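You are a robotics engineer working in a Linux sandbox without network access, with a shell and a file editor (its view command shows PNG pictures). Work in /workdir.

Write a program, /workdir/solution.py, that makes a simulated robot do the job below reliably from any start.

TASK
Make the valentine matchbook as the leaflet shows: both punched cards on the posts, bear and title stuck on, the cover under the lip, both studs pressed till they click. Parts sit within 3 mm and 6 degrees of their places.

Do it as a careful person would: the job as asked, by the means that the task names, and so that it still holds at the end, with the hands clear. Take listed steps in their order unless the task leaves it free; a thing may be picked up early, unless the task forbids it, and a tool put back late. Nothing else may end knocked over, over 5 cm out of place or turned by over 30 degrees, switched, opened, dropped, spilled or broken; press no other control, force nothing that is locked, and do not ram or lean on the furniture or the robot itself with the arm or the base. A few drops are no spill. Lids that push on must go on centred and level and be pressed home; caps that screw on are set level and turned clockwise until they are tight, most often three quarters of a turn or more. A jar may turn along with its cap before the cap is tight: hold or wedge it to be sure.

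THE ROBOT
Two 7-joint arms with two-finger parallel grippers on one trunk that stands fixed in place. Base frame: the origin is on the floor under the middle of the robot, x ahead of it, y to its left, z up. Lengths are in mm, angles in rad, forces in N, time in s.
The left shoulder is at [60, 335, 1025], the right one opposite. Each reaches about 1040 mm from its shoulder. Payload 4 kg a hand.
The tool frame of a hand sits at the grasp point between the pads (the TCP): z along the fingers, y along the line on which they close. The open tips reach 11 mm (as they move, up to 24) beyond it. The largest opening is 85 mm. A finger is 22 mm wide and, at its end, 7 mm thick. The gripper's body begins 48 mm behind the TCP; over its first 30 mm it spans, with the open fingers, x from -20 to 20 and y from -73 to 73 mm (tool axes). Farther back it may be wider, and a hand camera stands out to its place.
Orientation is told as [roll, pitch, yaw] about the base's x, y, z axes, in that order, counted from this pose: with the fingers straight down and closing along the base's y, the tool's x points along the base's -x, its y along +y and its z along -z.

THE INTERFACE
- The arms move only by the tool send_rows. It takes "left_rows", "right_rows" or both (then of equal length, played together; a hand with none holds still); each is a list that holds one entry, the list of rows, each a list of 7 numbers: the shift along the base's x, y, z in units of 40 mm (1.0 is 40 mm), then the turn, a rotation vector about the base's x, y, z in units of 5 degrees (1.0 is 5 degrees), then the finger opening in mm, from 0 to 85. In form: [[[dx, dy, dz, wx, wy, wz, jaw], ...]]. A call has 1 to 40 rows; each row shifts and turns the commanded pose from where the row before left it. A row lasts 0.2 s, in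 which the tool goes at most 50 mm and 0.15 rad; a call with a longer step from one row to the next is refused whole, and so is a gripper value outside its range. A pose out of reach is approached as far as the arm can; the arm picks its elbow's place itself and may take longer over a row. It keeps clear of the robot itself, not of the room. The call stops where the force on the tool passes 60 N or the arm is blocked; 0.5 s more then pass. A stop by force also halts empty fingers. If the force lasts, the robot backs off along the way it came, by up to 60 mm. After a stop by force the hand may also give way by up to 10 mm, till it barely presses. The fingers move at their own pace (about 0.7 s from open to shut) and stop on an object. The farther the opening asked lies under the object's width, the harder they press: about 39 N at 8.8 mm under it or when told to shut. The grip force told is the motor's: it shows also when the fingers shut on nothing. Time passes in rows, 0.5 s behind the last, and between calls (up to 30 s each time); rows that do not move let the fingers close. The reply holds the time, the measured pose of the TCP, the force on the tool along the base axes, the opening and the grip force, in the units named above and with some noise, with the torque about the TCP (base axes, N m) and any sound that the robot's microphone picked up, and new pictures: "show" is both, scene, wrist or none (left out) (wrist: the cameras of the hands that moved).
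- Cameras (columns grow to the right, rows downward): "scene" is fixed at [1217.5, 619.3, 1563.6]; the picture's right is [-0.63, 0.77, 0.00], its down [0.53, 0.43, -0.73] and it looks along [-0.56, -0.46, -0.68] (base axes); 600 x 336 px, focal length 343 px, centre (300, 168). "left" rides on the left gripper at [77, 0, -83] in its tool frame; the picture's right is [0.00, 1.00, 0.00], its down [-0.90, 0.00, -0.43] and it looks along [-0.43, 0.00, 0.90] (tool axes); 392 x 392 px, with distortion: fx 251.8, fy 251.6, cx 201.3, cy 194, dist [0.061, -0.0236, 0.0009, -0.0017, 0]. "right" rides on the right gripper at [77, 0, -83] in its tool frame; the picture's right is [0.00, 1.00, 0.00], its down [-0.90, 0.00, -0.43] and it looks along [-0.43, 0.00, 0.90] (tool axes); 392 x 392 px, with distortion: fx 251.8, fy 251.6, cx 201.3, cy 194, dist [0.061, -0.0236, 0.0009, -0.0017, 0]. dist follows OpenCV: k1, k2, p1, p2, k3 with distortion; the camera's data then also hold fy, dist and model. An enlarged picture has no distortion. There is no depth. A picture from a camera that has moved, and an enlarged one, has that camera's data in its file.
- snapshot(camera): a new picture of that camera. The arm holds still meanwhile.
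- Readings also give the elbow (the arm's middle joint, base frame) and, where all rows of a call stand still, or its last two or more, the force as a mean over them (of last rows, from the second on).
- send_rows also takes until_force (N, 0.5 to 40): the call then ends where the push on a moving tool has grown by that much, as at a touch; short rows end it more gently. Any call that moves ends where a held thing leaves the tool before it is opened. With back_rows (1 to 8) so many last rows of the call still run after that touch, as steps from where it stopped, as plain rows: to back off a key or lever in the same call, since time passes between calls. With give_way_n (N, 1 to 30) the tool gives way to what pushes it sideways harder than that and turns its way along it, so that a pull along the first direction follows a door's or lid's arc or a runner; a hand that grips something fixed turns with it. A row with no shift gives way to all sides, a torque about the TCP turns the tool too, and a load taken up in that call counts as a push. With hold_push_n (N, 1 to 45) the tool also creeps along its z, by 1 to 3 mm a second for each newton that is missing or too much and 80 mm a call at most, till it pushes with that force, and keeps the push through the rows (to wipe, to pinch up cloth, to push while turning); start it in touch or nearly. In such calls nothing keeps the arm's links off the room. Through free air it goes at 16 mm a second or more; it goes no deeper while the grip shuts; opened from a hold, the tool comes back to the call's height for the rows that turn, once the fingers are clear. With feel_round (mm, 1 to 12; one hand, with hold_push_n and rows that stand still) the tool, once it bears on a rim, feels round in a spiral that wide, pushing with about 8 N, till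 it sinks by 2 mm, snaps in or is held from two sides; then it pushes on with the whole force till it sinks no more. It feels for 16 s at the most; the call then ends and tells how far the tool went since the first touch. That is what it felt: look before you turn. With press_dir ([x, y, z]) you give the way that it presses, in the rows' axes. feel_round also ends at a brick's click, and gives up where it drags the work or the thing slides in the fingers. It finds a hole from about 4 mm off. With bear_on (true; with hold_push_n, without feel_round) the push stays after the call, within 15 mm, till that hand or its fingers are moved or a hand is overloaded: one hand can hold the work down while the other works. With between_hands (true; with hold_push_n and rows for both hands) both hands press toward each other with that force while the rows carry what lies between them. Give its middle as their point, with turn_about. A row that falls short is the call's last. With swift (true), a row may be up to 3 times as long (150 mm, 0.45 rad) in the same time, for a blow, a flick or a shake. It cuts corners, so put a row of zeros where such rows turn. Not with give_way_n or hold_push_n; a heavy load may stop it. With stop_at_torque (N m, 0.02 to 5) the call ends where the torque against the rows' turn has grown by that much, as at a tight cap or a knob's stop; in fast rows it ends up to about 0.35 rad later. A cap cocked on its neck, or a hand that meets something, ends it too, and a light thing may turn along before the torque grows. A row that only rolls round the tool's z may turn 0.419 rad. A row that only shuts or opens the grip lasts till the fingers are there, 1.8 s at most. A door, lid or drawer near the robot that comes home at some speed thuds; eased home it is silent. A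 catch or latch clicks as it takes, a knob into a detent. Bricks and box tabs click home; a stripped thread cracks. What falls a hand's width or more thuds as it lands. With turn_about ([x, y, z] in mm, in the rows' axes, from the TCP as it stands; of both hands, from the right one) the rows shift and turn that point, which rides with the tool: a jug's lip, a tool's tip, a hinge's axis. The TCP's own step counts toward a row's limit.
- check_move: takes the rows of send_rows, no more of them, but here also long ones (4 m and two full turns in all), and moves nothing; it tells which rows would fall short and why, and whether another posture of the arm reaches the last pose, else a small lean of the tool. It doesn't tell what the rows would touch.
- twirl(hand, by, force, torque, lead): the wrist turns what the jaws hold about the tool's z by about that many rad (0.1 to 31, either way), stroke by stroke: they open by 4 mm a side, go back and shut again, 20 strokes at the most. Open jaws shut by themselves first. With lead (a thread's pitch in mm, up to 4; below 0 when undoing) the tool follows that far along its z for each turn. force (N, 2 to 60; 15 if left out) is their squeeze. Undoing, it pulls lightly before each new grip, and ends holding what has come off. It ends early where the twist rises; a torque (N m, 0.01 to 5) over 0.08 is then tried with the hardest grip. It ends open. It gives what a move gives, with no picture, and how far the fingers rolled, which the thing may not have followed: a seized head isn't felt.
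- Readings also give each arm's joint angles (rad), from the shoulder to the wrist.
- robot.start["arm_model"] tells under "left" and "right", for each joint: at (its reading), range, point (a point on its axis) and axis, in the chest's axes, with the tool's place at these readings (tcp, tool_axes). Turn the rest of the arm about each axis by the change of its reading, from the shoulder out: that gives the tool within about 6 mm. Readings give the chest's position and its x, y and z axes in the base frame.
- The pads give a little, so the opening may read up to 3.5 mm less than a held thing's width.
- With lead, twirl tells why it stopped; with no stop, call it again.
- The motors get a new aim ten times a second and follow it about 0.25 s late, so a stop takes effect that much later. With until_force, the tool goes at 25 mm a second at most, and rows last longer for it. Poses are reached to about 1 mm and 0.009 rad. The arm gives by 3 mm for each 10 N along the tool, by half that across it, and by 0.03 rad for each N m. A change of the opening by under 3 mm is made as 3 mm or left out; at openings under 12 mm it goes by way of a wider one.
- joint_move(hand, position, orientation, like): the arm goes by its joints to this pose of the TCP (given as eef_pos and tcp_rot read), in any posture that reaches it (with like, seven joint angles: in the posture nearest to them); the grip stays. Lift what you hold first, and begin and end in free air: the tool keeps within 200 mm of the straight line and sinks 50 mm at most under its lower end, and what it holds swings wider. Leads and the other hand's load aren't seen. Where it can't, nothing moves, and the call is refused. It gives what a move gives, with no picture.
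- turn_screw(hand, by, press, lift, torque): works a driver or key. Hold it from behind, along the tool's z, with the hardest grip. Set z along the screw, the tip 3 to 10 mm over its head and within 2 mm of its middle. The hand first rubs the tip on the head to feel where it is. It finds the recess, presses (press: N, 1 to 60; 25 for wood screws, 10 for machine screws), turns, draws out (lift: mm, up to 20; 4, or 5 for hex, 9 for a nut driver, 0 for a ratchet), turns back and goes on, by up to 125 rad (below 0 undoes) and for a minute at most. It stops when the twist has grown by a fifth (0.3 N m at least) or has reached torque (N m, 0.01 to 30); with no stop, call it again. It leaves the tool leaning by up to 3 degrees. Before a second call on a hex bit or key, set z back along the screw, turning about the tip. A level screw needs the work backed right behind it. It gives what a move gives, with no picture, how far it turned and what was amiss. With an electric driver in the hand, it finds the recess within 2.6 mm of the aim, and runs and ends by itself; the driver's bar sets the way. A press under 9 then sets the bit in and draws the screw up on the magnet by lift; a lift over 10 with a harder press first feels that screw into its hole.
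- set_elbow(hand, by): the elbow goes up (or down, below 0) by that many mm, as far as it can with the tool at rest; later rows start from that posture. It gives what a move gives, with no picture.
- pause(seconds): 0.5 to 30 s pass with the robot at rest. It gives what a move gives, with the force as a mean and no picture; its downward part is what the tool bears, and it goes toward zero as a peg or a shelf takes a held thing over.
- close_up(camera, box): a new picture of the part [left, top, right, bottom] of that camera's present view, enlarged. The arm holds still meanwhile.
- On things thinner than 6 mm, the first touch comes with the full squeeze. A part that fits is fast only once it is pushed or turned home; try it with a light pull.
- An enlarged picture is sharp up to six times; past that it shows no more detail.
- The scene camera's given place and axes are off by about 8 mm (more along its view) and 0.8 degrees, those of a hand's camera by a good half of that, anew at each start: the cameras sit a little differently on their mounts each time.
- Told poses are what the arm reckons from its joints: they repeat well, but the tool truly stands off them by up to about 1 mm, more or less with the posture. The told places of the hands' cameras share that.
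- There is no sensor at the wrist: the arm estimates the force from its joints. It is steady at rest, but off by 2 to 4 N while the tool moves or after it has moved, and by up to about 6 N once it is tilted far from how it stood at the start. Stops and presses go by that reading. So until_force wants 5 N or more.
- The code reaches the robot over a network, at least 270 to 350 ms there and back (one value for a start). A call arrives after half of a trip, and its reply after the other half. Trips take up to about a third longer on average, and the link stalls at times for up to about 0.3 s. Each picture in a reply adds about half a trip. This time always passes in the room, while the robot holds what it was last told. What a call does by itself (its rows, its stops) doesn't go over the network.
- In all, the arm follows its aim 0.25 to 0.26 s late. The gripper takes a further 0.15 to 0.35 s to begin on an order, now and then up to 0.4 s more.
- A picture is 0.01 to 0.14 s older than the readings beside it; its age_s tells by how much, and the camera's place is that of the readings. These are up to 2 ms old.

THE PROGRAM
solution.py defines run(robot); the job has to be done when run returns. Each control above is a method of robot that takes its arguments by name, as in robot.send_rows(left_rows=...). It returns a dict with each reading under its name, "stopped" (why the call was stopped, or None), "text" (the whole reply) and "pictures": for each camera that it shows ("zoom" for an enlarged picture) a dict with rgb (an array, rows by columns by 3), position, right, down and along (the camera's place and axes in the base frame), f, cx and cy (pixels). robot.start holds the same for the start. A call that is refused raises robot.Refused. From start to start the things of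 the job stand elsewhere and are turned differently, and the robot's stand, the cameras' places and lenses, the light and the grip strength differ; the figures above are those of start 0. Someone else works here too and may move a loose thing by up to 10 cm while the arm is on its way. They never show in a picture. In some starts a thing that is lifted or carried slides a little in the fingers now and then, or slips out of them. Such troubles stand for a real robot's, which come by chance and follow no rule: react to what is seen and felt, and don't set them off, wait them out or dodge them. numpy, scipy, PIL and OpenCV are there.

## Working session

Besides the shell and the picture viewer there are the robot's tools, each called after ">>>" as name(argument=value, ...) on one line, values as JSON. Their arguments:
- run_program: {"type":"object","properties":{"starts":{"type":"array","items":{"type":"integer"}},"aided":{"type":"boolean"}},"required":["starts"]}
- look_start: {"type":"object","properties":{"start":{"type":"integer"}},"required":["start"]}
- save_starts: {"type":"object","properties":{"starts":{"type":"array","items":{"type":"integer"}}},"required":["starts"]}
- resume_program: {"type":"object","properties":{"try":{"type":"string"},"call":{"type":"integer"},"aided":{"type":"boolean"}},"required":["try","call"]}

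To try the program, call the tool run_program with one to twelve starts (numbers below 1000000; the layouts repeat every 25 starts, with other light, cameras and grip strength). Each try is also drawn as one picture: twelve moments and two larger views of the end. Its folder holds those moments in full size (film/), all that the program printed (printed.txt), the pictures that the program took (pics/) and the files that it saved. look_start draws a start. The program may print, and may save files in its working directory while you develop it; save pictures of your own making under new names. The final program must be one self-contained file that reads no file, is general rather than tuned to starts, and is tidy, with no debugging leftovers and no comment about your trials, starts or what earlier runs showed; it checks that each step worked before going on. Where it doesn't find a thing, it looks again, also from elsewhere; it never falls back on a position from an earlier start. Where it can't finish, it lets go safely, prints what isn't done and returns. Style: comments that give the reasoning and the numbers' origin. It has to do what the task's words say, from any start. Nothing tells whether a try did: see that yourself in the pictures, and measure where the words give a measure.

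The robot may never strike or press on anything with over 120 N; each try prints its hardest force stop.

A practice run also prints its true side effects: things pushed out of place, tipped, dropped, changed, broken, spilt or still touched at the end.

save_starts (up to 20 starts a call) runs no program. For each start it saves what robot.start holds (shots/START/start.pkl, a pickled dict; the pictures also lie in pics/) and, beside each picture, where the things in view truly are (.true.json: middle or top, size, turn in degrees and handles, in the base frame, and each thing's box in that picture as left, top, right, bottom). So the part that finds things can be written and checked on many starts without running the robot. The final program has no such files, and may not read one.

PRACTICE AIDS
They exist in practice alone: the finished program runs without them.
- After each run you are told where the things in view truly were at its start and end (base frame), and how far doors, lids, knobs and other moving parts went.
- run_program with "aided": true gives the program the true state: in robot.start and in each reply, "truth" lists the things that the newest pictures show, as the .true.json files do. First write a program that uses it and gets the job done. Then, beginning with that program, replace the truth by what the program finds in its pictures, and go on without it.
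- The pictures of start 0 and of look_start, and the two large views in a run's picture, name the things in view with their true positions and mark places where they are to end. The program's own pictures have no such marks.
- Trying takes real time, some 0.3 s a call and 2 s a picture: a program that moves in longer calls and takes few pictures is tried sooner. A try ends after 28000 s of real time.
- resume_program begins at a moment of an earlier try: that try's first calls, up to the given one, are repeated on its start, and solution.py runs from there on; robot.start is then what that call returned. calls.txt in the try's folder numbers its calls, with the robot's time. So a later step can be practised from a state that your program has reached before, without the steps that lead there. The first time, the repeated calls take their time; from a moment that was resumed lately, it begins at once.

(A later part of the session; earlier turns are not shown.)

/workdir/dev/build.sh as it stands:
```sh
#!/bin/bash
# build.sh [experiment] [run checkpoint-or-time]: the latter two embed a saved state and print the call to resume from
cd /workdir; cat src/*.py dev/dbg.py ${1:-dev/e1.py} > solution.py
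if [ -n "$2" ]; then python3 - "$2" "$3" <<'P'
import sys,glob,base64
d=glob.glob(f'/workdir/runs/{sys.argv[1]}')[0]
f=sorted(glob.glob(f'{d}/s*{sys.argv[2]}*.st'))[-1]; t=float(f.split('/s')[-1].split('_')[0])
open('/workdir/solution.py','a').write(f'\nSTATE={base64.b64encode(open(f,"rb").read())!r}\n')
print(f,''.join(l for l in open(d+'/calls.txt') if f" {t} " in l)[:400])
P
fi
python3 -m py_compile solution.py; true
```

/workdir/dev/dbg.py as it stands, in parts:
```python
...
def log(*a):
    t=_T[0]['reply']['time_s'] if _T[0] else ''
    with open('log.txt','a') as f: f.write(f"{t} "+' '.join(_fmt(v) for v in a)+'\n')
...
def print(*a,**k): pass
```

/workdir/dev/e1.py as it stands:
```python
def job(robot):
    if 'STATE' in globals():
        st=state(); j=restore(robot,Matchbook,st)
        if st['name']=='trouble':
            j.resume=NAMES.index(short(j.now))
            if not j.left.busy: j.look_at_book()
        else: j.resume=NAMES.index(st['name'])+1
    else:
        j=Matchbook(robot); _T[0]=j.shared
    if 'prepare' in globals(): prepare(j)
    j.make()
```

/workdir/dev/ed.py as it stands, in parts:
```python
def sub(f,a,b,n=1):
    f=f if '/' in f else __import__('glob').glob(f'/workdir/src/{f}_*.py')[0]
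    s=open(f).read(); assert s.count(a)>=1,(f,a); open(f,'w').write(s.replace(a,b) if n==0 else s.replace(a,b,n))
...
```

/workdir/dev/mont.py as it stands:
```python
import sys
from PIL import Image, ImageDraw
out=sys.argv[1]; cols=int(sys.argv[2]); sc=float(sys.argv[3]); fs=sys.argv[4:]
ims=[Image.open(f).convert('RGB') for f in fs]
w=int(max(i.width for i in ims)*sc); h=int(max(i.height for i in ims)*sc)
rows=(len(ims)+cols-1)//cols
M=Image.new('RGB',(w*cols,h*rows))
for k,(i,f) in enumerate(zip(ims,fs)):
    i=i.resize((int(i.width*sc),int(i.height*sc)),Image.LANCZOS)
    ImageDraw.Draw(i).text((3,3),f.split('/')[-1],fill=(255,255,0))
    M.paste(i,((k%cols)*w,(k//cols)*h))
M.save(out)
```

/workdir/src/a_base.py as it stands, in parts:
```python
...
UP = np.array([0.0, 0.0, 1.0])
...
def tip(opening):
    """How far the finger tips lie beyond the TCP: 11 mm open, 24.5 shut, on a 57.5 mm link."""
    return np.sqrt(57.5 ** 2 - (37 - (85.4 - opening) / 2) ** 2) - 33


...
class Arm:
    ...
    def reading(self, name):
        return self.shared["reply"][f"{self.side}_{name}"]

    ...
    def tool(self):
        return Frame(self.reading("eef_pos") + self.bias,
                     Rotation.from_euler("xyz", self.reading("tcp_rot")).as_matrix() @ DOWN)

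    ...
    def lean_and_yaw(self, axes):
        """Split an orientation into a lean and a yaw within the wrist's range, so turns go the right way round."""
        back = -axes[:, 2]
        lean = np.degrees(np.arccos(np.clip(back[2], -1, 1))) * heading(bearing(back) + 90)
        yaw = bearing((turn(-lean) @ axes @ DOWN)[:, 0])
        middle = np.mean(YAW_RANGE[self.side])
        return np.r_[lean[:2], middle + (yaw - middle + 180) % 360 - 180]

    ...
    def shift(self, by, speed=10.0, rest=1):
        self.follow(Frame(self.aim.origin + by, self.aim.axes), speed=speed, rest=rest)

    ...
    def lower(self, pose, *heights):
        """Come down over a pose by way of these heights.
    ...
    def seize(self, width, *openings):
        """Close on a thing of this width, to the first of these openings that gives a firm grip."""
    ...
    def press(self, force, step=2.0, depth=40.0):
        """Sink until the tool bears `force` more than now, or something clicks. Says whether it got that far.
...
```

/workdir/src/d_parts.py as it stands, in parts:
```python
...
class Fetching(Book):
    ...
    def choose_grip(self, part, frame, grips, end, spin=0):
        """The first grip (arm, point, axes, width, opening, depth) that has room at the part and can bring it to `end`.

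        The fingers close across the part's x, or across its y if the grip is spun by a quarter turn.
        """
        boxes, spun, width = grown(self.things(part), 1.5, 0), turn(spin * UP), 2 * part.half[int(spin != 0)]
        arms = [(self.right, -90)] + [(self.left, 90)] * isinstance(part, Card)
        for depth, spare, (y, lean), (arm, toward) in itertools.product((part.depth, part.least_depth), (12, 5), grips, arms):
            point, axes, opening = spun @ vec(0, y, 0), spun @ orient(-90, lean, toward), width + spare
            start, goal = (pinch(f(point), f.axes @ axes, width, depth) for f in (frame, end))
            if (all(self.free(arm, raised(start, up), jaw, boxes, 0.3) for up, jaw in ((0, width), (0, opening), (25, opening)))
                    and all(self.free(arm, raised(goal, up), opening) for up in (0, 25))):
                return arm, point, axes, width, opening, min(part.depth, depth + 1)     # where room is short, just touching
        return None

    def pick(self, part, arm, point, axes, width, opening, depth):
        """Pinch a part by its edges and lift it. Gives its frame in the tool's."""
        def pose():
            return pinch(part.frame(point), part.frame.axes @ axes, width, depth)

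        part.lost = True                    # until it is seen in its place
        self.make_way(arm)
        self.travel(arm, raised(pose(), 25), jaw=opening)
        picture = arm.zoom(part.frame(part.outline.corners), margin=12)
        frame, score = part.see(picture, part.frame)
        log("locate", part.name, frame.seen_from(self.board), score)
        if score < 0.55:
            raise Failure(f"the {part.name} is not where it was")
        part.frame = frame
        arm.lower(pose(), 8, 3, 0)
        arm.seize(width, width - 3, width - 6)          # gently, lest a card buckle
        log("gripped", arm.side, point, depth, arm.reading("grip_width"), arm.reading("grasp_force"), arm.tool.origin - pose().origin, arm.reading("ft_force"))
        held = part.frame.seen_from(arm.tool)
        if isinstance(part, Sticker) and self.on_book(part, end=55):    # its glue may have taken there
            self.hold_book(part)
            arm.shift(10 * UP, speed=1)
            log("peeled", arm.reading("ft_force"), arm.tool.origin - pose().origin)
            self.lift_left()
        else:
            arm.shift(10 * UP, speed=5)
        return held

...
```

```bash
cd /workdir; cat runs/055_start66/log.txt | grep -v -E "^[0-9.]+ rest |rated|NEAR|unwound" | cut -c1-230 | head -90; cat runs/055_start66/printed.txt | tail; cat dev/dbg.py
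```

```text
907.6 book coarse <[-2.99, 2.36, 7.3] y0.08 t0.0> 0.89
907.6 book <[-3.04, 4.41, -0.12] y0.08 t0.0> 87
907.6    TRUE wrap foot fold:101.2 | wrap front cover:92.9 | wrap lip:76.7 | wrap spine:86.6 | wrap:[588, -26, 768] y-180.0 t0
910.5 book coarse <[-3.04, 2.41, 7.3] y0.08 t0.0> 0.89
910.5 book <[-2.87, 4.33, 0.09] y0.10 t0.0> 86
910.5    TRUE wrap foot fold:101.2 | wrap front cover:92.9 | wrap lip:76.7 | wrap spine:86.6 | wrap:[588, -26, 768] y-180.0 t0
915.9 found title <[-71.07, -264.83, 3.0] y0.01 t0.0> [0.0, 0.0, 0.0] 0.49 0.21
915.9    TRUE title sticker:[580, -257, 759] y-180.0 t0
930.9 spotted title [-60.0, 176.0] 0.66 [-4.0, 44.0] 0.59 [20.0, -86.0] 0.57 [-12.0, -228.0] 0.90
933.4 found title <[-11.0, -226.5, -9.0] y0.00 t0.0> [0.0, 0.0, -0.0] 0.88 0.92
933.4    TRUE title sticker:[580, -257, 759] y-180.0 t0
933.4 misplaced title <[-8.54, -195.81, -18.0] y-0.10 t0.0>
941.8 locate title <[-12.0, -227.0, -9.0] y0.00 t0.0> 0.87
950.0    REPLY right stopped in row 4 (right hand): the held thing left the tool; the commanded pose is now the measured one q [30.0, 51.0, 39.0, 90.0, 142.0, -53.0, 22.0] tool [579.1, -256.3, 783.7]
950.0 TROUBLE something slipped out of the right hand
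950.0    TRUE bear sticker:[588, -34, 773] y179.0 t0 | blue card:[588, -25, 770] y-180.0 t0 | title sticker:[580, -257, 759] y-180.0 t0
956.7 book coarse <[-2.86, 2.33, 7.3] y0.10 t0.0> 0.88
956.7 book <[-3.11, 4.08, -0.08] y0.05 t0.0> 88
956.7    TRUE wrap foot fold:101.2 | wrap front cover:92.9 | wrap lip:76.7 | wrap spine:86.6 | wrap:[588, -26, 768] y-180.0 t0
959.6 book coarse <[-3.11, 2.08, 7.3] y0.05 t0.0> 0.89
959.6 book <[-3.13, 4.09, -0.1] y0.11 t0.0> 87
959.6    TRUE wrap foot fold:101.2 | wrap front cover:92.9 | wrap lip:76.7 | wrap spine:86.6 | wrap:[588, -26, 768] y-180.0 t0
964.9 found title <[-11.0, -226.0, -9.0] y0.00 t0.0> [0.0, 0.0, 0.0] 0.92 0.97
964.9    TRUE title sticker:[580, -257, 759] y-180.0 t0
964.9 misplaced title <[-8.31, -195.08, -18.0] y-0.11 t0.0>
973.4 locate title <[-11.5, -227.0, -9.0] y0.00 t0.0> 0.96
983.6 no grip 7.20 0.40
986.0 TROUBLE the right hand did not get a grip
986.0    TRUE bear sticker:[588, -34, 773] y179.0 t0 | blue card:[588, -25, 770] y-180.0 t0 | title sticker:[580, -257, 759] y-180.0 t0
993.0 book coarse <[-3.12, 2.09, 7.3] y0.11 t0.0> 0.88
993.0 book <[-3.05, 4.28, 0.14] y0.07 t0.0> 90
993.0    TRUE wrap foot fold:101.2 | wrap front cover:92.9 | wrap lip:76.7 | wrap spine:86.6 | wrap:[588, -26, 768] y-180.0 t0
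995.8 book coarse <[-3.05, 2.28, 7.3] y0.07 t0.0> 0.89
995.8 book <[-2.94, 4.28, -0.01] y0.08 t0.0> 88
995.8    TRUE wrap foot fold:101.2 | wrap front cover:92.9 | wrap lip:76.7 | wrap spine:86.6 | wrap:[588, -26, 768] y-180.0 t0
1001.2 found title <[-11.0, -226.5, -9.0] y0.00 t0.0> [0.0, 0.0, 0.0] 0.88 0.94
1001.2    TRUE title sticker:[580, -257, 759] y-180.0 t0
1001.2 misplaced title <[-8.38, -195.77, -18.0] y-0.08 t0.0>
1009.5 locate title <[-11.5, -227.0, -9.0] y0.00 t0.0> 0.93
1019.5 no grip 8.10 0.10
1022.2 TROUBLE the right hand did not get a grip
1022.2    TRUE bear sticker:[588, -34, 773] y179.0 t0 | blue card:[588, -25, 770] y-180.0 t0 | title sticker:[580, -257, 759] y-180.0 t0
1029.1 book coarse <[-2.93, 2.28, 7.3] y0.08 t0.0> 0.89
1029.1 book <[-3.11, 4.25, -0.02] y0.08 t0.0> 87
1029.1    TRUE wrap foot fold:101.2 | wrap front cover:92.9 | wrap lip:76.6 | wrap spine:86.6 | wrap:[588, -26, 768] y-180.0 t0
1032.0 book coarse <[-3.1, 2.25, 7.3] y0.08 t0.0> 0.88
1032.0 book <[-3.06, 4.14, -0.06] y0.09 t0.0> 88
1032.0    TRUE wrap foot fold:101.2 | wrap front cover:92.9 | wrap lip:76.6 | wrap spine:86.6 | wrap:[588, -26, 768] y-180.0 t0
1037.3 found title <[-11.0, -226.5, -9.0] y0.75 t0.0> [0.0, 0.0, -0.0] 0.90 0.94
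1037.3    TRUE title sticker:[580, -257, 759] y-180.0 t0
1037.3 misplaced title <[-8.3, -195.63, -18.0] y0.66 t0.0>
1046.0 locate title <[-11.49, -227.01, -9.0] y0.00 t0.0> 0.94
1056.4 no grip 7.50 0.10
1058.6 TROUBLE the right hand did not get a grip
1058.6    TRUE bear sticker:[588, -34, 773] y179.0 t0 | blue card:[588, -25, 770] y-180.0 t0 | title sticker:[580, -257, 759] y-180.0 t0
1065.6 book coarse <[-3.05, 2.14, 7.3] y0.09 t0.0> 0.88
1065.6 book <[-3.15, 4.18, -0.05] y0.10 t0.0> 87
1065.6    TRUE wrap foot fold:101.2 | wrap front cover:92.9 | wrap lip:76.6 | wrap spine:86.6 | wrap:[588, -26, 768] y-180.0 t0
1068.5 book coarse <[-3.14, 2.18, 7.3] y0.10 t0.0> 0.89
1068.5 book <[-3.15, 4.16, -0.05] y0.09 t0.0> 87
1068.5    TRUE wrap foot fold:101.2 | wrap front cover:92.9 | wrap lip:76.6 | wrap spine:86.6 | wrap:[588, -26, 768] y-180.0 t0
1073.9 found title <[-10.99, -226.51, -9.0] y0.75 t0.0> [0.0, 0.0, -0.0] 0.91 0.95
1073.9    TRUE title sticker:[580, -257, 759] y-180.0 t0
1073.9 misplaced title <[-8.23, -195.66, -18.0] y0.66 t0.0>
1082.5 locate title <[-11.49, -227.01, -9.0] y0.00 t0.0> 0.94
1091.3 gripped right [0.0, 0.0, 0.0] 2.20 14.10 14.80 [0.37, -0.03, -0.0] [-0.1, 3.2, 1.7]
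1094.3    REPLY right stopped in row 4 (right hand): the held thing left the tool; the commanded pose is now the measured one q [30.0, 44.0, 40.0, 101.0, 143.0, -49.0, 28.0] tool [531.9, -292.6, 807.2]
1094.3 TROUBLE something slipped out of the right hand
1094.3    TRUE bear sticker:[588, -34, 773] y179.0 t0 | blue card:[588, -25, 770] y-180.0 t0 | title sticker:[567, -263, 759] y180.0 t0
1101.1 book coarse <[-3.14, 2.16, 7.3] y0.09 t0.0> 0.88
1101.1 book <[-3.17, 4.4, -0.1] y0.07 t0.0> 87
1101.1    TRUE wrap foot fold:101.2 | wrap front cover:92.9 | wrap lip:76.6 | wrap spine:86.6 | wrap:[588, -26, 768] y-180.0 t0
1104.0 book coarse <[-3.17, 2.4, 7.3] y0.07 t0.0> 0.88
1104.0 book <[-3.19, 4.36, -0.16] y0.09 t0.0> 88
1104.0    TRUE wrap foot fold:101.2 | wrap front cover:92.9 | wrap lip:76.6 | wrap spine:86.6 | wrap:[588, -26, 768] y-180.0 t0
1109.6 found title <[-63.87, -264.65, 3.0] y-0.75 t0.0> [0.0, 0.0, 0.0] 0.49 0.19
1109.6    TRUE title sticker:[567, -263, 759] y180.0 t0
1125.0 spotted title [-60.0, 176.0] 0.66 [-4.0, 44.0] 0.59 [20.0, -86.0] 0.57 [-24.0, -234.0] 0.91
1127.5 found title <[-24.0, -233.0, -9.0] y0.00 t0.0> [0.0, 0.0, -0.0] 0.89 0.94
1127.5    TRUE title sticker:[567, -263, 759] y180.0 t0
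1127.5 misplaced title <[-21.18, -202.33, -18.0] y-0.09 t0.0>
1133.7 locate title <[-25.0, -233.5, -9.0] y0.00 t0.0> 0.90
1144.0 no grip 50.70 0.10
1146.7 TROUBLE the right hand did not get a grip
1146.7    TRUE bear sticker:[588, -34, 773] y179.0 t0 | blue card:[588, -25, 770] y-180.0 t0 | title sticker:[567, -263, 759] y180.0 t0
1149.4 CRASH make:1721>persist:1671 GiveUp('gave up after 6 tries')


def _fmt(v):
    if isinstance(v, Frame): return f"<{np.round(v.origin,2).tolist()} y{v.yaw:.2f} t{np.degrees(np.arccos(min(1,abs(v.axes[2,2])))):.1f}>"
    if isinstance(v, np.ndarray): return str(np.round(v,2).tolist())
    if isinstance(v, (float,np.floating)): return f"{v:.2f}"
    return str(v)
_T=[None,None]
def log(*a):
    t=_T[0]['reply']['time_s'] if _T[0] else ''
    with open('log.txt','a') as f: f.write(f"{t} "+' '.join(_fmt(v) for v in a)+'\n')
def truth(robot,*names,r=None,cam='scene'):
    r=r or robot.snapshot(camera=cam); out=[]
    for t in r.get('truth',[]):
        if any(n in t['name'] for n in names):
            nm=t['name'].replace('matchbook ','').replace('padded ','').replace('punched ','')
            out.append(f"{nm}:{t['now']}" if 'now' in t else f"{nm}:{[int(v) for v in t['centre']]} y{t['yaw']} t{t['tilt']}")
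    log('   TRUE',' | '.join(sorted(out)))
import json as _json
def _enc(v):
    if isinstance(v,Frame): return {'F':[v.origin.tolist(),v.axes.tolist()]}
    if isinstance(v,np.ndarray): return {'A':v.tolist()}
    return v
def _dec(v):
    if isinstance(v,dict) and 'F' in v: return Frame(v['F'][0],np.array(v['F'][1]))
    if isinstance(v,dict) and 'A' in v: return np.array(v['A'])
    return v
def _pack(v):
    if isinstance(v,Frame): return ('#F',v.origin,v.axes)
    if isinstance(v,Arm): return ('#A',v.side)
    if isinstance(v,Picture): return ('#P',{k:_pack(x) for k,x in vars(v).items() if k!='rgb'})
    if isinstance(v,dict): return {k:_pack(x) for k,x in v.items()}
    if isinstance(v,(list,tuple)): return type(v)(_pack(x) for x in v)
    return v
def _unpack(v,j):
    if isinstance(v,tuple) and v and isinstance(v[0],str) and v[0][:1]=='#':
        if v[0]=='#F': return Frame(v[1],v[2])
        if v[0]=='#A': return getattr(j,v[1])
        p=Picture.__new__(Picture); p.__dict__.update(_unpack(v[1],j)); p.rgb=p.data['rgb'].astype(np.float32); return p
    if isinstance(v,dict): return {k:_unpack(x,j) for k,x in v.items()}
    if isinstance(v,(list,tuple)): return type(v)(_unpack(x,j) for x in v)
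    return v
def checkpoint(j,name):
    import pickle,zlib
    t=j.shared['reply']['time_s']; name=short(name)
    st={'name':name,'time':t,'job':_pack({k:v for k,v in vars(j).items() if k not in('shared','left','right','parts')}),
        'parts':[_pack({k:getattr(p,k) for k in('frame','face','lost')}) for p in j.parts],
        **{a.side:_pack({k:v for k,v in vars(a).items() if k not in('robot','shared','lens','home')}) for a in(j.left,j.right)},
        'start':{k:_T[1][k] for k in('arm_model','chest position')},'lens':{a.side:{k:v for k,v in a.lens.items() if k!='rgb'} for a in(j.left,j.right)}}
    open(f's{t:06.1f}_{name}.st','wb').write(zlib.compress(pickle.dumps(st)))
    if name!='trouble': log('CHECKPOINT',name)
    if name=='bear': truth(j.left.robot,'punched','bear',cam='right')
    if name=='title': truth(j.left.robot,'title','press stud',cam='right'); hinges(j.left.robot,'end'); log('DONE')
def state():
    import pickle,zlib,base64
    return pickle.loads(zlib.decompress(base64.b64decode(STATE)))
def restore(robot,cls,st):
    if not robot.start.get('pictures'): robot.start['pictures']={}
    for s in('left','right'): robot.start['pictures'][s]=dict(st['lens'][s],rgb=np.zeros((392,392,3),np.uint8))
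    robot.start.update(st.get('start',{})); j=cls(robot); _T[0]=j.shared
    j.__dict__.update(_unpack(st['job'],j))
    for a in(j.left,j.right): a.__dict__.update(_unpack(st[a.side],j))
    for p,d in zip(j.parts,st['parts']): p.__dict__.update(_unpack(d,j))
    return j
def hinges(robot,tag=''):
    r=robot.snapshot(camera='scene'); T={t['name']:t for t in r.get('truth',[])}
    for c in('left','right'):
        if not all('matchbook wrap '+n in T for n in('spine','front cover','foot fold','lip')):
            T.update({t['name']:t for t in robot.snapshot(camera=c).get('truth',[])})
    g=lambda n:T.get('matchbook wrap '+n,{}).get('now'); w=T.get('matchbook wrap',{})
    log(f"   HINGE {tag} spine {g('spine')} cover {g('front cover')} foot {g('foot fold')} lip {g('lip')} | {w.get('centre')} y{w.get('yaw')} t{w.get('tilt')}")
def log_reply(arm,reply):
    extra=[l for l in reply['text'].split('\n') if l and not l.startswith(('time_s','left_','right_','chest','left joints allow','right joints allow'))]
    q=np.degrees(arm.reading('joint angles')); lim=np.array([175,126,175,145,175,117,175])
    if (np.abs(q)>lim-8).any() or q[3]<12: extra.append('NEAR LIMIT')
    if extra: log('   REPLY',arm.side,' / '.join(extra)[:330],'q',np.degrees(arm.reading('joint angles')).round(),'tool',arm.tool.origin)

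NAMES=['setup','parts','parked','blue','pink','bear','folded','stud1','stud2','title']
def short(name):
    return next((n for n,k in zip(NAMES,['finding the wrap','finding the parts','standing','blue','pink','bear','folding','first stud','second stud','title']) if k in name),name)
def where():
    import traceback,sys
    return '>'.join(f'{f.name}:{f.lineno}' for f in traceback.extract_tb(sys.exc_info()[2]))[-200:]
def run(robot):
    _T[1]=robot.start
    try: job(robot)
    except Exception as e: log('CRASH',where(),repr(e))
_K=[0]
def keep(tag,picture,**kw):
    import pickle; _K[0]+=1; t=_T[0]['reply']['time_s']
    pickle.dump((picture.data,picture.arm.mount,picture.arm.bias,picture.arm.skew,{k:_enc(v) for k,v in kw.items()}),open(f'k{t:06.1f}_{tag}.pkl','wb'))
VERBOSE=False
def print(*a,**k): pass
```

```bash
cd /workdir; sed -n 1,45p runs/055_start66/calls.txt | cut -c1-330; ls runs/055_start66/pics | head -50
```

```text
1 1.1 s send_rows
2 4.3 s joint_move
3 6.0 s send_rows
4 9.8 s joint_move
5 13.0 s send_rows
6 13.3 s snapshot
7 15.7 s send_rows
8 16.1 s close_up
9 24.3 s send_rows
10 24.7 s close_up
11 28.5 s send_rows
12 28.9 s close_up
13 33.1 s send_rows
14 33.5 s close_up
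15 36.1 s send_rows
16 38.0 s send_rows
17 39.9 s send_rows
18 41.7 s send_rows
19 43.5 s send_rows
20 45.0 s send_rows
21 49.3 s send_rows
22 54.2 s send_rows
23 54.5 s close_up
24 62.7 s send_rows
25 63.0 s close_up
26 66.8 s send_rows
27 67.2 s close_up
28 71.4 s send_rows
29 71.7 s close_up
30 75.5 s send_rows
31 77.3 s send_rows
32 79.1 s send_rows
33 81.0 s send_rows
34 82.8 s send_rows
35 84.7 s send_rows
36 86.1 s send_rows
37 92.0 s send_rows
38 95.7 s send_rows
39 96.0 s close_up
40 96.6 s snapshot
41 98.8 s send_rows
42 99.2 s close_up
43 99.9 s snapshot
44 103.9 s send_rows
45 104.2 s close_up
510_right.json
510_right.png
511_zoom.json
511_zoom.png
512_right.json
512_right.png
514_right.json
514_right.png
515_zoom.json
515_zoom.png
516_right.json
516_right.png
518_zoom.json
518_zoom.png
519_right.json
519_right.png
521_right.json
521_right.png
523_right.json
523_right.png
525_right.json
525_right.png
527_right.json
527_right.png
530_zoom.json
530_zoom.png
531_right.json
531_right.png
533_zoom.json
533_zoom.png
538_scene.json
538_scene.png
541_right.json
541_right.png
542_zoom.json
542_zoom.png
543_right.json
543_right.png
545_right.json
545_right.png
546_zoom.json
546_zoom.png
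547_right.json
547_right.png
549_zoom.json
549_zoom.png
550_right.json
550_right.png
552_zoom.json
552_zoom.png
```

```bash
cd /workdir; cat dev/pt.py; python3 dev/pt.py runs/055_start66 930 990 zoom,scene; awk '$2>940 && $2<990' runs/055_start66/calls.txt
```

```text
# pt.py RUNDIR t0 t1 [kinds]: montage of the pictures between two times
import sys,glob,subprocess
d=glob.glob('/workdir/runs/'+sys.argv[1])[0]; t0,t1=map(float,sys.argv[2:4]); kinds=sys.argv[4].split(',') if len(sys.argv)>4 else ['zoom','right','left','scene']
C=[c.split() for c in open(d+'/calls.txt') if 'close_up' in c or 'snapshot' in c]
F=sorted([f for f in glob.glob(d+'/pics/*.png') if not f.split('/')[-1].startswith('000_')],key=lambda f:int(f.split('/')[-1].split('_')[0]))
S=[(f,c[1]) for f,c in zip(F[-len(C):] if len(F)>=len(C) else F,C[-len(F):]) if t0<=float(c[1])<=t1 and f.split('_')[-1][:-4] in kinds]
print([(f.split('/')[-1],t) for f,t in S])
subprocess.run(['python3','/workdir/dev/mont.py','/tmp/m.png',str(min(4,len(S))),sys.argv[5] if len(sys.argv)>5 else '0.9']+[f for f,_ in S])
479 941.8 s send_rows
480 942.2 s close_up
481 944.7 s send_rows
482 946.4 s send_rows
483 947.8 s send_rows
484 950.0 s send_rows
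485 950.3 s snapshot
486 952.7 s send_rows
487 956.7 s send_rows
488 957.1 s snapshot
489 957.6 s close_up
490 958.2 s snapshot
491 959.6 s send_rows
492 959.9 s snapshot
493 960.5 s close_up
494 961.0 s snapshot
495 964.9 s send_rows
496 965.2 s close_up
497 966.7 s snapshot
498 973.4 s send_rows
499 973.7 s close_up
500 976.2 s send_rows
501 977.9 s send_rows
502 979.3 s send_rows
503 981.8 s send_rows
504 983.6 s send_rows
505 986.0 s send_rows
506 986.4 s snapshot
507 988.8 s send_rowsTraceback (most recent call last):
  File "/workdir/dev/pt.py", line 3, in <module>
    d=glob.glob('/workdir/runs/'+sys.argv[1])[0]; t0,t1=map(float,sys.argv[2:4]); kinds=sys.argv[4].split(',') if len(sys.argv)>4 else ['zoom','right','left','scene']
      ~~~~~~~~~~~~~~~~~~~~~~~~~~~~~~~~~~~~~~~^^^
IndexError: list index out of range
```

View /tmp/m.png

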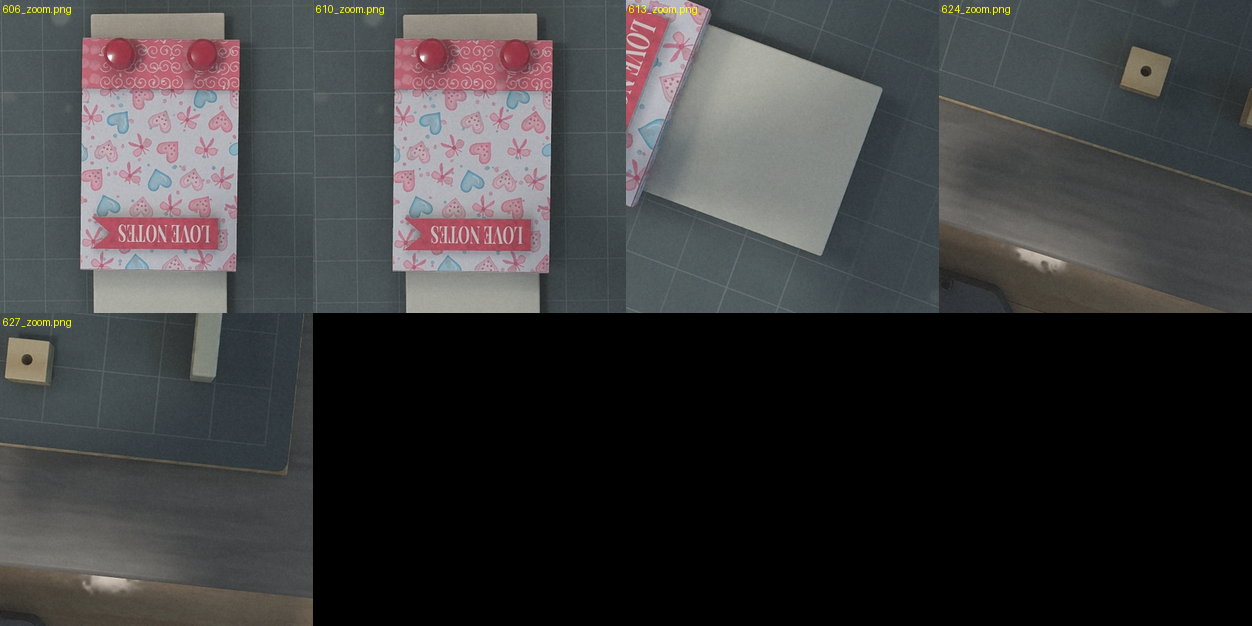

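```bash
cd /workdir; python3 dev/pt.py 055_start66 930 990 zoom,scene 1.0
```

```text
[('530_zoom.png', '933.7'), ('533_zoom.png', '942.2'), ('538_scene.png', '950.3'), ('542_zoom.png', '957.6'), ('546_zoom.png', '960.5'), ('549_zoom.png', '965.2'), ('552_zoom.png', '973.7'), ('559_scene.png', '986.4')]
```

View /tmp/m.png

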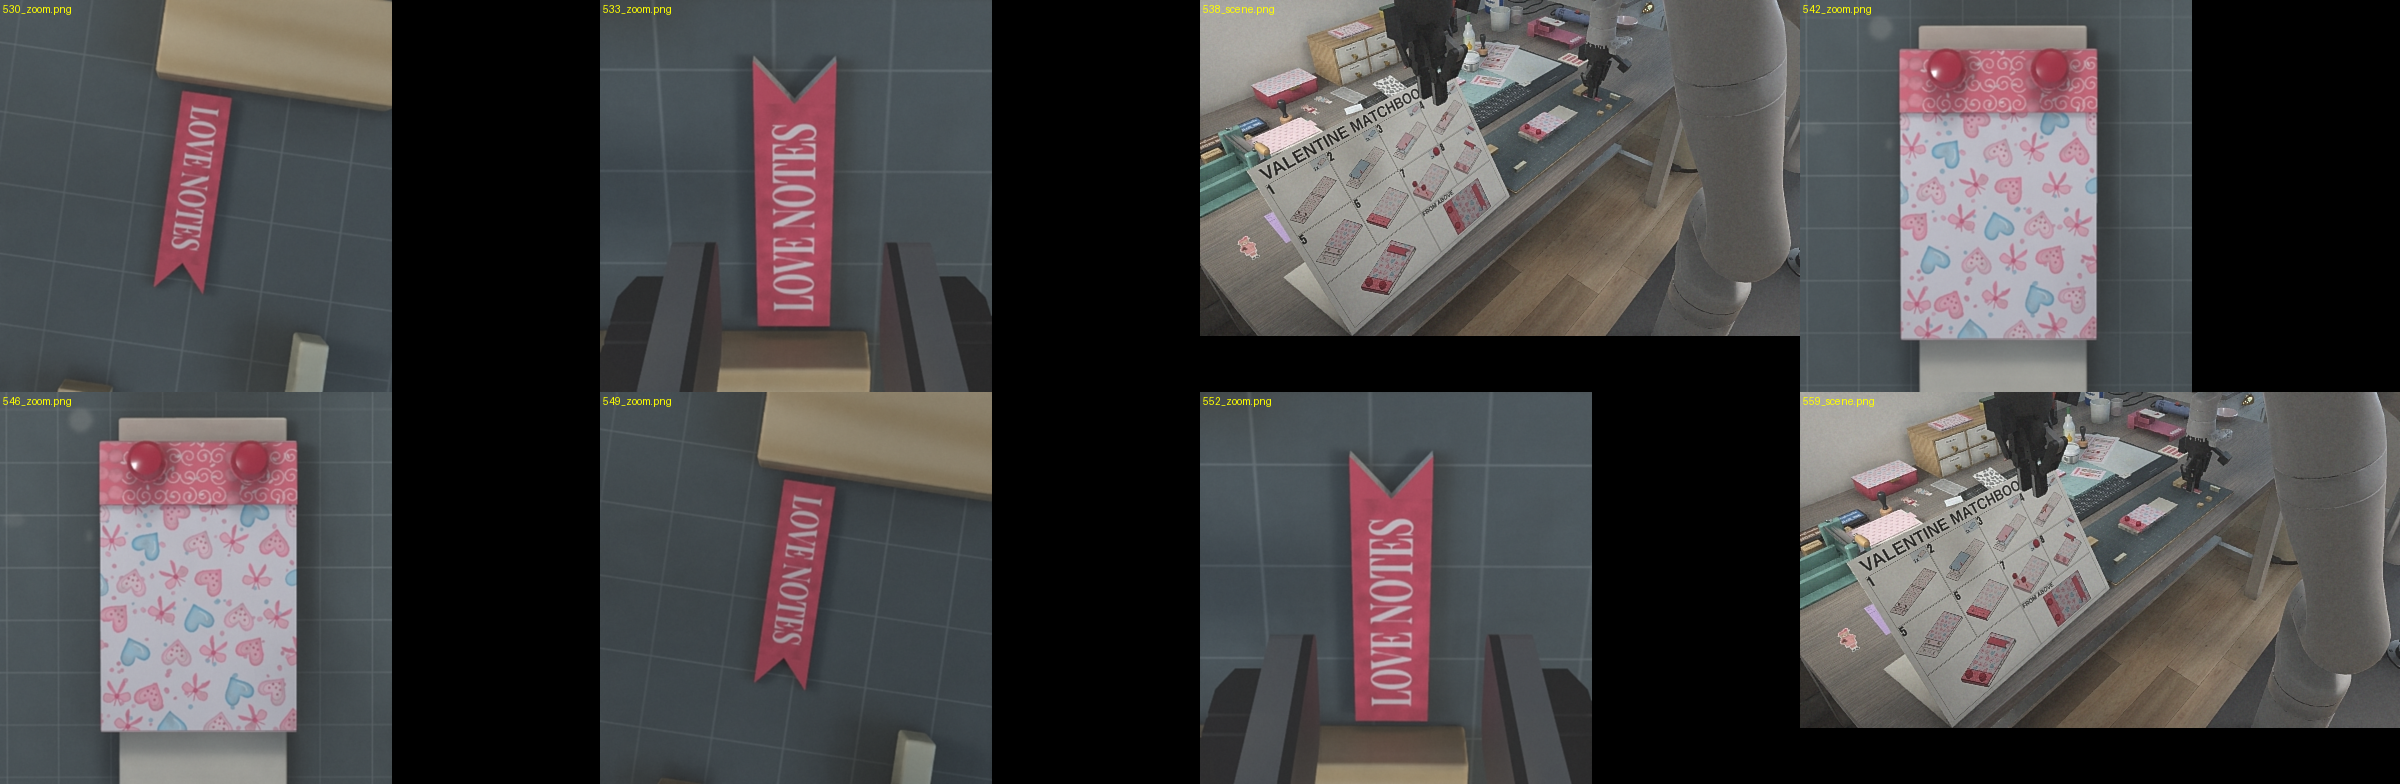

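```bash
cd /workdir; cat dev/ed.py; python3 - <<'E'
import pickle,zlib,glob
st=pickle.loads(zlib.decompress(open(sorted(glob.glob('runs/055_start66/s*.st'))[0],'rb').read()))
print(st['job']['board'][1])
E
grep -h "felt <" runs/05[14]_start*/log.txt | cut -c1-120
```

```text
def sub(f,a,b,n=1):
    f=f if '/' in f else __import__('glob').glob(f'/workdir/src/{f}_*.py')[0]
    s=open(f).read(); assert s.count(a)>=1,(f,a); open(f,'w').write(s.replace(a,b) if n==0 else s.replace(a,b,n))
def between(f,a,b,new):
    "replace from the start of a up to (not including) b"
    f=f if '/' in f else __import__('glob').glob(f'/workdir/src/{f}_*.py')[0]
    s=open(f).read(); i=s.index(a); k=s.index(b,i+1) if b else len(s); open(f,'w').write(s[:i]+new+s[k:])
[589.87732085 -29.82101311 768.11751863]
45.7 felt <[640.2, -30.07, 767.79] y0.07 t0.0> 768.92 [-5.8, -1.7, 6.6]
87.5 felt <[640.82, -30.3, 768.83] y0.06 t0.0> 769.12 [-2.0, -2.9, 8.6]
45.9 felt <[639.74, -30.29, 768.83] y-0.14 t0.0> 768.22 [-1.0, -0.7, 6.3]
87.1 felt <[639.74, -30.03, 768.52] y-0.02 t0.0> 768.70 [2.4, -0.1, 5.5]
47.3 felt <[690.25, -31.18, 770.38] y-0.05 t0.0> 768.33 [-2.6, -0.4, 4.9]
88.6 felt <[690.53, -30.26, 769.49] y-0.19 t0.0> 768.49 [1.1, 0.4, 7.3]
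47.6 felt <[689.58, 19.81, 768.66] y0.16 t0.0> 768.62 [1.3, -0.7, 6.6]
89.4 felt <[689.35, 19.43, 769.65] y0.03 t0.0> 768.54 [-1.2, 0.6, 7.5]
47.5 felt <[690.15, -80.6, 769.21] y-0.17 t0.0> 768.42 [0.4, -0.2, 6.9]
91.0 felt <[689.89, -81.03, 769.05] y0.01 t0.0> 769.07 [2.1, -2.7, 9.4]
47.7 felt <[639.95, -81.51, 769.01] y-0.18 t0.0> 768.04 [-3.7, 1.4, 8.1]
91.0 felt <[639.71, -82.0, 769.44] y-0.22 t0.0> 768.90 [-0.7, 2.0, 9.1]
58.9 felt <[690.13, -30.11, 768.31] y0.01 t0.0> 768.92 [-0.6, -0.1, 7.1]
102.3 felt <[689.63, -30.25, 768.0] y-0.01 t0.0> 768.76 [1.3, 7.8, 8.7]
47.4 felt <[690.02, -79.83, 769.35] y-0.26 t0.0> 768.84 [-0.5, -2.1, 7.7]
90.7 felt <[689.34, -80.09, 768.41] y-0.05 t0.0> 768.97 [-2.8, 1.4, 6.5]
59.7 felt <[639.78, 19.7, 767.86] y-0.23 t0.0> 768.43 [-1.8, -1.2, 5.1]
103.3 felt <[639.63, 19.2, 769.22] y0.27 t0.0> 769.04 [-1.0, -0.9, 7.7]
45.3 felt <[689.99, -29.93, 768.2] y-0.14 t0.0> 768.71 [-0.1, -1.4, 4.9]
86.5 felt <[690.44, -30.19, 770.12] y-0.14 t0.0> 770.02 [-4.0, 0.1, 6.7]
48.7 felt <[639.71, -30.69, 769.32] y0.08 t0.0> 768.44 [-0.9, -2.6, 8.2]
92.3 felt <[639.71, -31.27, 769.04] y0.14 t0.0> 768.72 [0.0, -0.7, 8.9]
49.3 felt <[689.56, -80.93, 769.57] y-0.02 t0.0> 768.63 [-1.4, 0.7, 4.7]
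94.0 felt <[689.04, -81.03, 769.25] y-0.18 t0.0> 768.52 [2.9, 0.1, 7.1]
49.1 felt <[690.09, -30.66, 769.23] y0.03 t0.0> 769.02 [-1.8, -3.1, 7.3]
92.7 felt <[689.88, -30.12, 769.91] y0.02 t0.0> 768.83 [2.1, -1.2, 4.8]
60.0 felt <[640.32, -30.24, 768.62] y0.15 t0.0> 768.65 [-0.3, -0.7, 8.5]
101.4 felt <[639.78, -30.74, 768.47] y-0.24 t0.0> 768.51 [0.1, -0.3, 4.5]
48.4 felt <[689.79, -131.62, 769.81] y-0.11 t0.0> 768.43 [-0.5, 0.2, 6.4]
93.8 felt <[690.7, -130.41, 769.67] y0.08 t0.0> 769.03 [-1.5, -1.1, 9.4]
49.6 felt <[639.11, 20.13, 769.58] y-0.02 t0.0> 768.55 [-0.2, -1.8, 7.7]
92.0 felt <[638.67, 19.82, 769.57] y-0.20 t0.0> 768.73 [1.7, 1.0, 7.1]
43.5 felt <[590.03, -29.61, 766.52] y0.18 t0.0> 768.13 [1.2, -2.6, 6.8]
84.7 felt <[590.85, -30.63, 769.26] y0.09 t0.0> 768.76 [-0.3, -2.1, 6.6]
47.9 felt <[638.85, -30.87, 769.04] y0.16 t0.0> 768.33 [-0.7, -2.1, 8.2]
89.4 felt <[639.81, -30.12, 768.79] y-0.13 t0.0> 768.75 [-3.3, 0.8, 9.0]
46.2 felt <[639.76, 19.76, 768.7] y0.07 t0.0> 768.94 [-1.2, 0.0, 4.6]
87.4 felt <[640.06, 20.09, 769.36] y0.09 t0.0> 768.77 [1.0, -1.9, 7.9]
45.8 felt <[689.26, 70.36, 767.52] y0.34 t0.0> 768.84 [-3.3, -1.5, 3.4]
89.2 felt <[690.35, 69.32, 769.91] y-0.12 t0.0> 768.42 [-1.6, -0.2, 5.2]
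```

```bash
cd /workdir; python3 - <<'E'
import sys; sys.path.insert(0,'dev')
from ed import *
sub('d','''                return arm, point, axes, width, opening, min(part.depth, depth + 1)     # where room is short, just touching
''','''                return arm, point, axes, width, opening, depth
''')
sub('d','''        arm.lower(pose(), 8, 3, 0)
        arm.seize(width, width - 3, width - 6)          # gently, lest a card buckle
''','''        arm.lower(pose(), 8, 3, 0)
        if depth < part.depth:              # there is ground under its edges, and the finger tips have to scrape it
            arm.press(3, step=0.7, depth=3.5)
            log("scraped", arm.tool.origin - pose().origin, arm.aim.origin - pose().origin, arm.reading("ft_force"), arm.lean_and_yaw(axes))
            arm.shift((tip(width) - tip(opening)) * UP, speed=2, rest=0)
        arm.seize(width, width - 3, width - 6)          # gently, lest a card buckle
''')
E
ls runs/055_start66/*.st; dev/build.sh dev/e1.py 055_start66 0952
```

```text
runs/055_start66/s0952.7_trouble.st
runs/055_start66/s0988.8_trouble.st
runs/055_start66/s1024.9_trouble.st
runs/055_start66/s1061.4_trouble.st
runs/055_start66/s1097.1_trouble.st
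runs/055_start66/s1149.4_trouble.st
/workdir/runs/055_start66/s0952.7_trouble.st 486 952.7 s send_rows
```

>>> resume_program(try="runs/055_start66", call=486, aided=true)

```text
start 66: the program ran to its end; ended at 1124 s after 99 calls; force stops 0; side effects: none; picture: runs/056_start66/film.png
truly, at the start (base frame, mm): blue punched card middle [625.0, 155.0, 771.0], turned 178.0 degrees; pink punched card middle [625.0, -275.0, 771.0], turned -178.0 degrees; padded bear sticker middle [530.0, 138.0, 771.0], turned 180.0 degrees; padded title sticker middle [530.0, -295.0, 771.0], turned 180.0 degrees; red press stud middle [562.0, -198.0, 766.0], turned -81.0 degrees; red press stud middle [476.0, -76.0, 758.0], turned 137.0 degrees; matchbook wrap front cover middle [590.0, -133.0, 768.0], turned to -0.0 degrees (shut 90.0, open 0.0); matchbook wrap spine middle [590.0, -86.0, 768.0], turned to -0.0 degrees (shut 90.0, open 0.0); grey project board middle [585.0, -60.0, 760.0], turned -90.0 degrees; matchbook wrap middle [590.0, -30.0, 768.0], turned 180.0 degrees; matchbook leaflet middle [573.0, 442.0, 883.0], turned -87.0 degrees; matchbook wrap foot fold middle [590.0, 26.0, 768.0], turned to 0.0 degrees (shut 90.0, open 0.0); matchbook wrap lip middle [590.0, 41.0, 768.0], turned to 0.0 degrees (shut 90.0, open 0.0); floral card scrap middle [786.0, -204.0, 756.0], turned -92.0 degrees
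truly, at the end (base frame, mm): padded title sticker middle [589.0, -60.0, 777.0], turned -180.0 degrees; matchbook leaflet middle [573.0, 442.0, 883.0], turned -87.0 degrees; word sticker middle [746.0, -455.0, 751.0], turned -90.0 degrees
truly, parts that move: matchbook wrap front cover turns from 90 (shut) to 0 (open) degrees: -0 at the start, -0 to 95.8 on the way, 93.5 at the end; matchbook wrap spine turns from 90 (shut) to 0 (open) degrees: -0 at the start, -0 to 87.4 on the way, 86 at the end; matchbook wrap foot fold turns from 90 (shut) to 0 (open) degrees: 0 at the start, 0 to 101.3 on the way, 101.3 at the end; matchbook wrap lip turns from 90 (shut) to 0 (open) degrees: 0 at the start, 0 to 76.7 on the way, 76.6 at the end; heart matchbook cover turns from 0 (shut) to 165 (open) degrees: -0 at the start, -0 to -0 on the way, -0 at the end
```

```bash
cd /workdir; cat runs/056_start66/log.txt | grep -v -E "^[0-9.]+ rest |rated|NEAR|unwound| book |TRUE wrap" | cut -c1-230 | head -70
```

```text
964.9 found title <[-10.5, -226.5, -9.0] y0.00 t0.0> [0.0, 0.0, 0.0] 0.90 0.91
964.9    TRUE title sticker:[580, -257, 759] y-180.0 t0
964.9 misplaced title <[-7.56, -195.78, -18.0] y-0.05 t0.0>
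973.3 locate title <[-11.5, -227.0, -9.0] y0.00 t0.0> 0.91
984.9 scraped [-0.12, 0.45, -1.7] [-0.8, -0.0, -2.8] [0.0, 0.5, 2.3] [0.0, -0.0, 0.0]
988.4 gripped right [0.0, 0.0, 0.0] 1.20 14.10 16.10 [-0.02, 0.45, -1.2] [-0.3, 0.4, 2.7]
991.4    REPLY right stopped in row 4 (right hand): the held thing left the tool; the commanded pose is now the measured one q [30.0, 44.0, 40.0, 101.0, 143.0, -49.0, 28.0] tool [530.8, -293.7, 806.1]
991.4 TROUBLE something slipped out of the right hand
991.4    TRUE title sticker:[557, -274, 759] y-180.0 t0
1006.5 found title <[-64.04, -264.63, 3.0] y0.75 t0.0> [0.0, 0.0, -0.0] 0.40 0.19
1006.5    TRUE title sticker:[557, -274, 759] y-180.0 t0
1021.0 spotted title [-60.0, 176.0] 0.66 [-4.0, 44.0] 0.60 [20.0, -86.0] 0.58 [-34.0, -244.0] 0.90
1023.4 found title <[-34.5, -243.5, -9.0] y0.00 t0.0> [0.0, 0.0, -0.0] 0.88 0.97
1023.4    TRUE title sticker:[557, -274, 759] y-180.0 t0
1023.4 misplaced title <[-31.73, -212.71, -18.0] y-0.06 t0.0>
1029.7 locate title <[-34.5, -243.0, -9.0] y0.00 t0.0> 0.91
1042.8 scraped [-0.28, -0.32, -2.54] [0.24, 0.0, -3.5] [0.9, 1.9, 4.1] [45.0, 0.0, -90.0]
1046.5 gripped right [0.0, 0.0, 0.0] 1.20 56.10 17.70 [-0.28, 0.08, -0.24] [0.2, 1.1, 0.8]
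1062.3 lowered [-0.04, 0.21, 1.09] [1.5, -0.8, -1.2]
1076.7 pinned [-0.1, 3.25, 0.33] [-0.6, -2.7, 5.5] [1.5, -0.7, -6.2]
1087.2 pressed [0.11, 3.34, -0.92] [-0.2, -2.9, 8.3]
1092.7 stripper [2.1, 0.6, -1.2] [0.47, -1.03, -0.2]
1102.2 misplaced title <[0.5, -0.0, 0.0] y0.00 t0.0>
1102.2 CHECKPOINT title
1102.2    TRUE red press stud:[570, 17, 780] y-39.0 t0 | red press stud:[606, 17, 780] y-81.0 t0 | title sticker:[589, -60, 777] y-180.0 t1
1102.2    HINGE end spine 86.0 cover 93.5 foot 101.3 lip 76.6 | [588.0, -26.0, 768.0] y180.0 t0
1102.2 DONE
```

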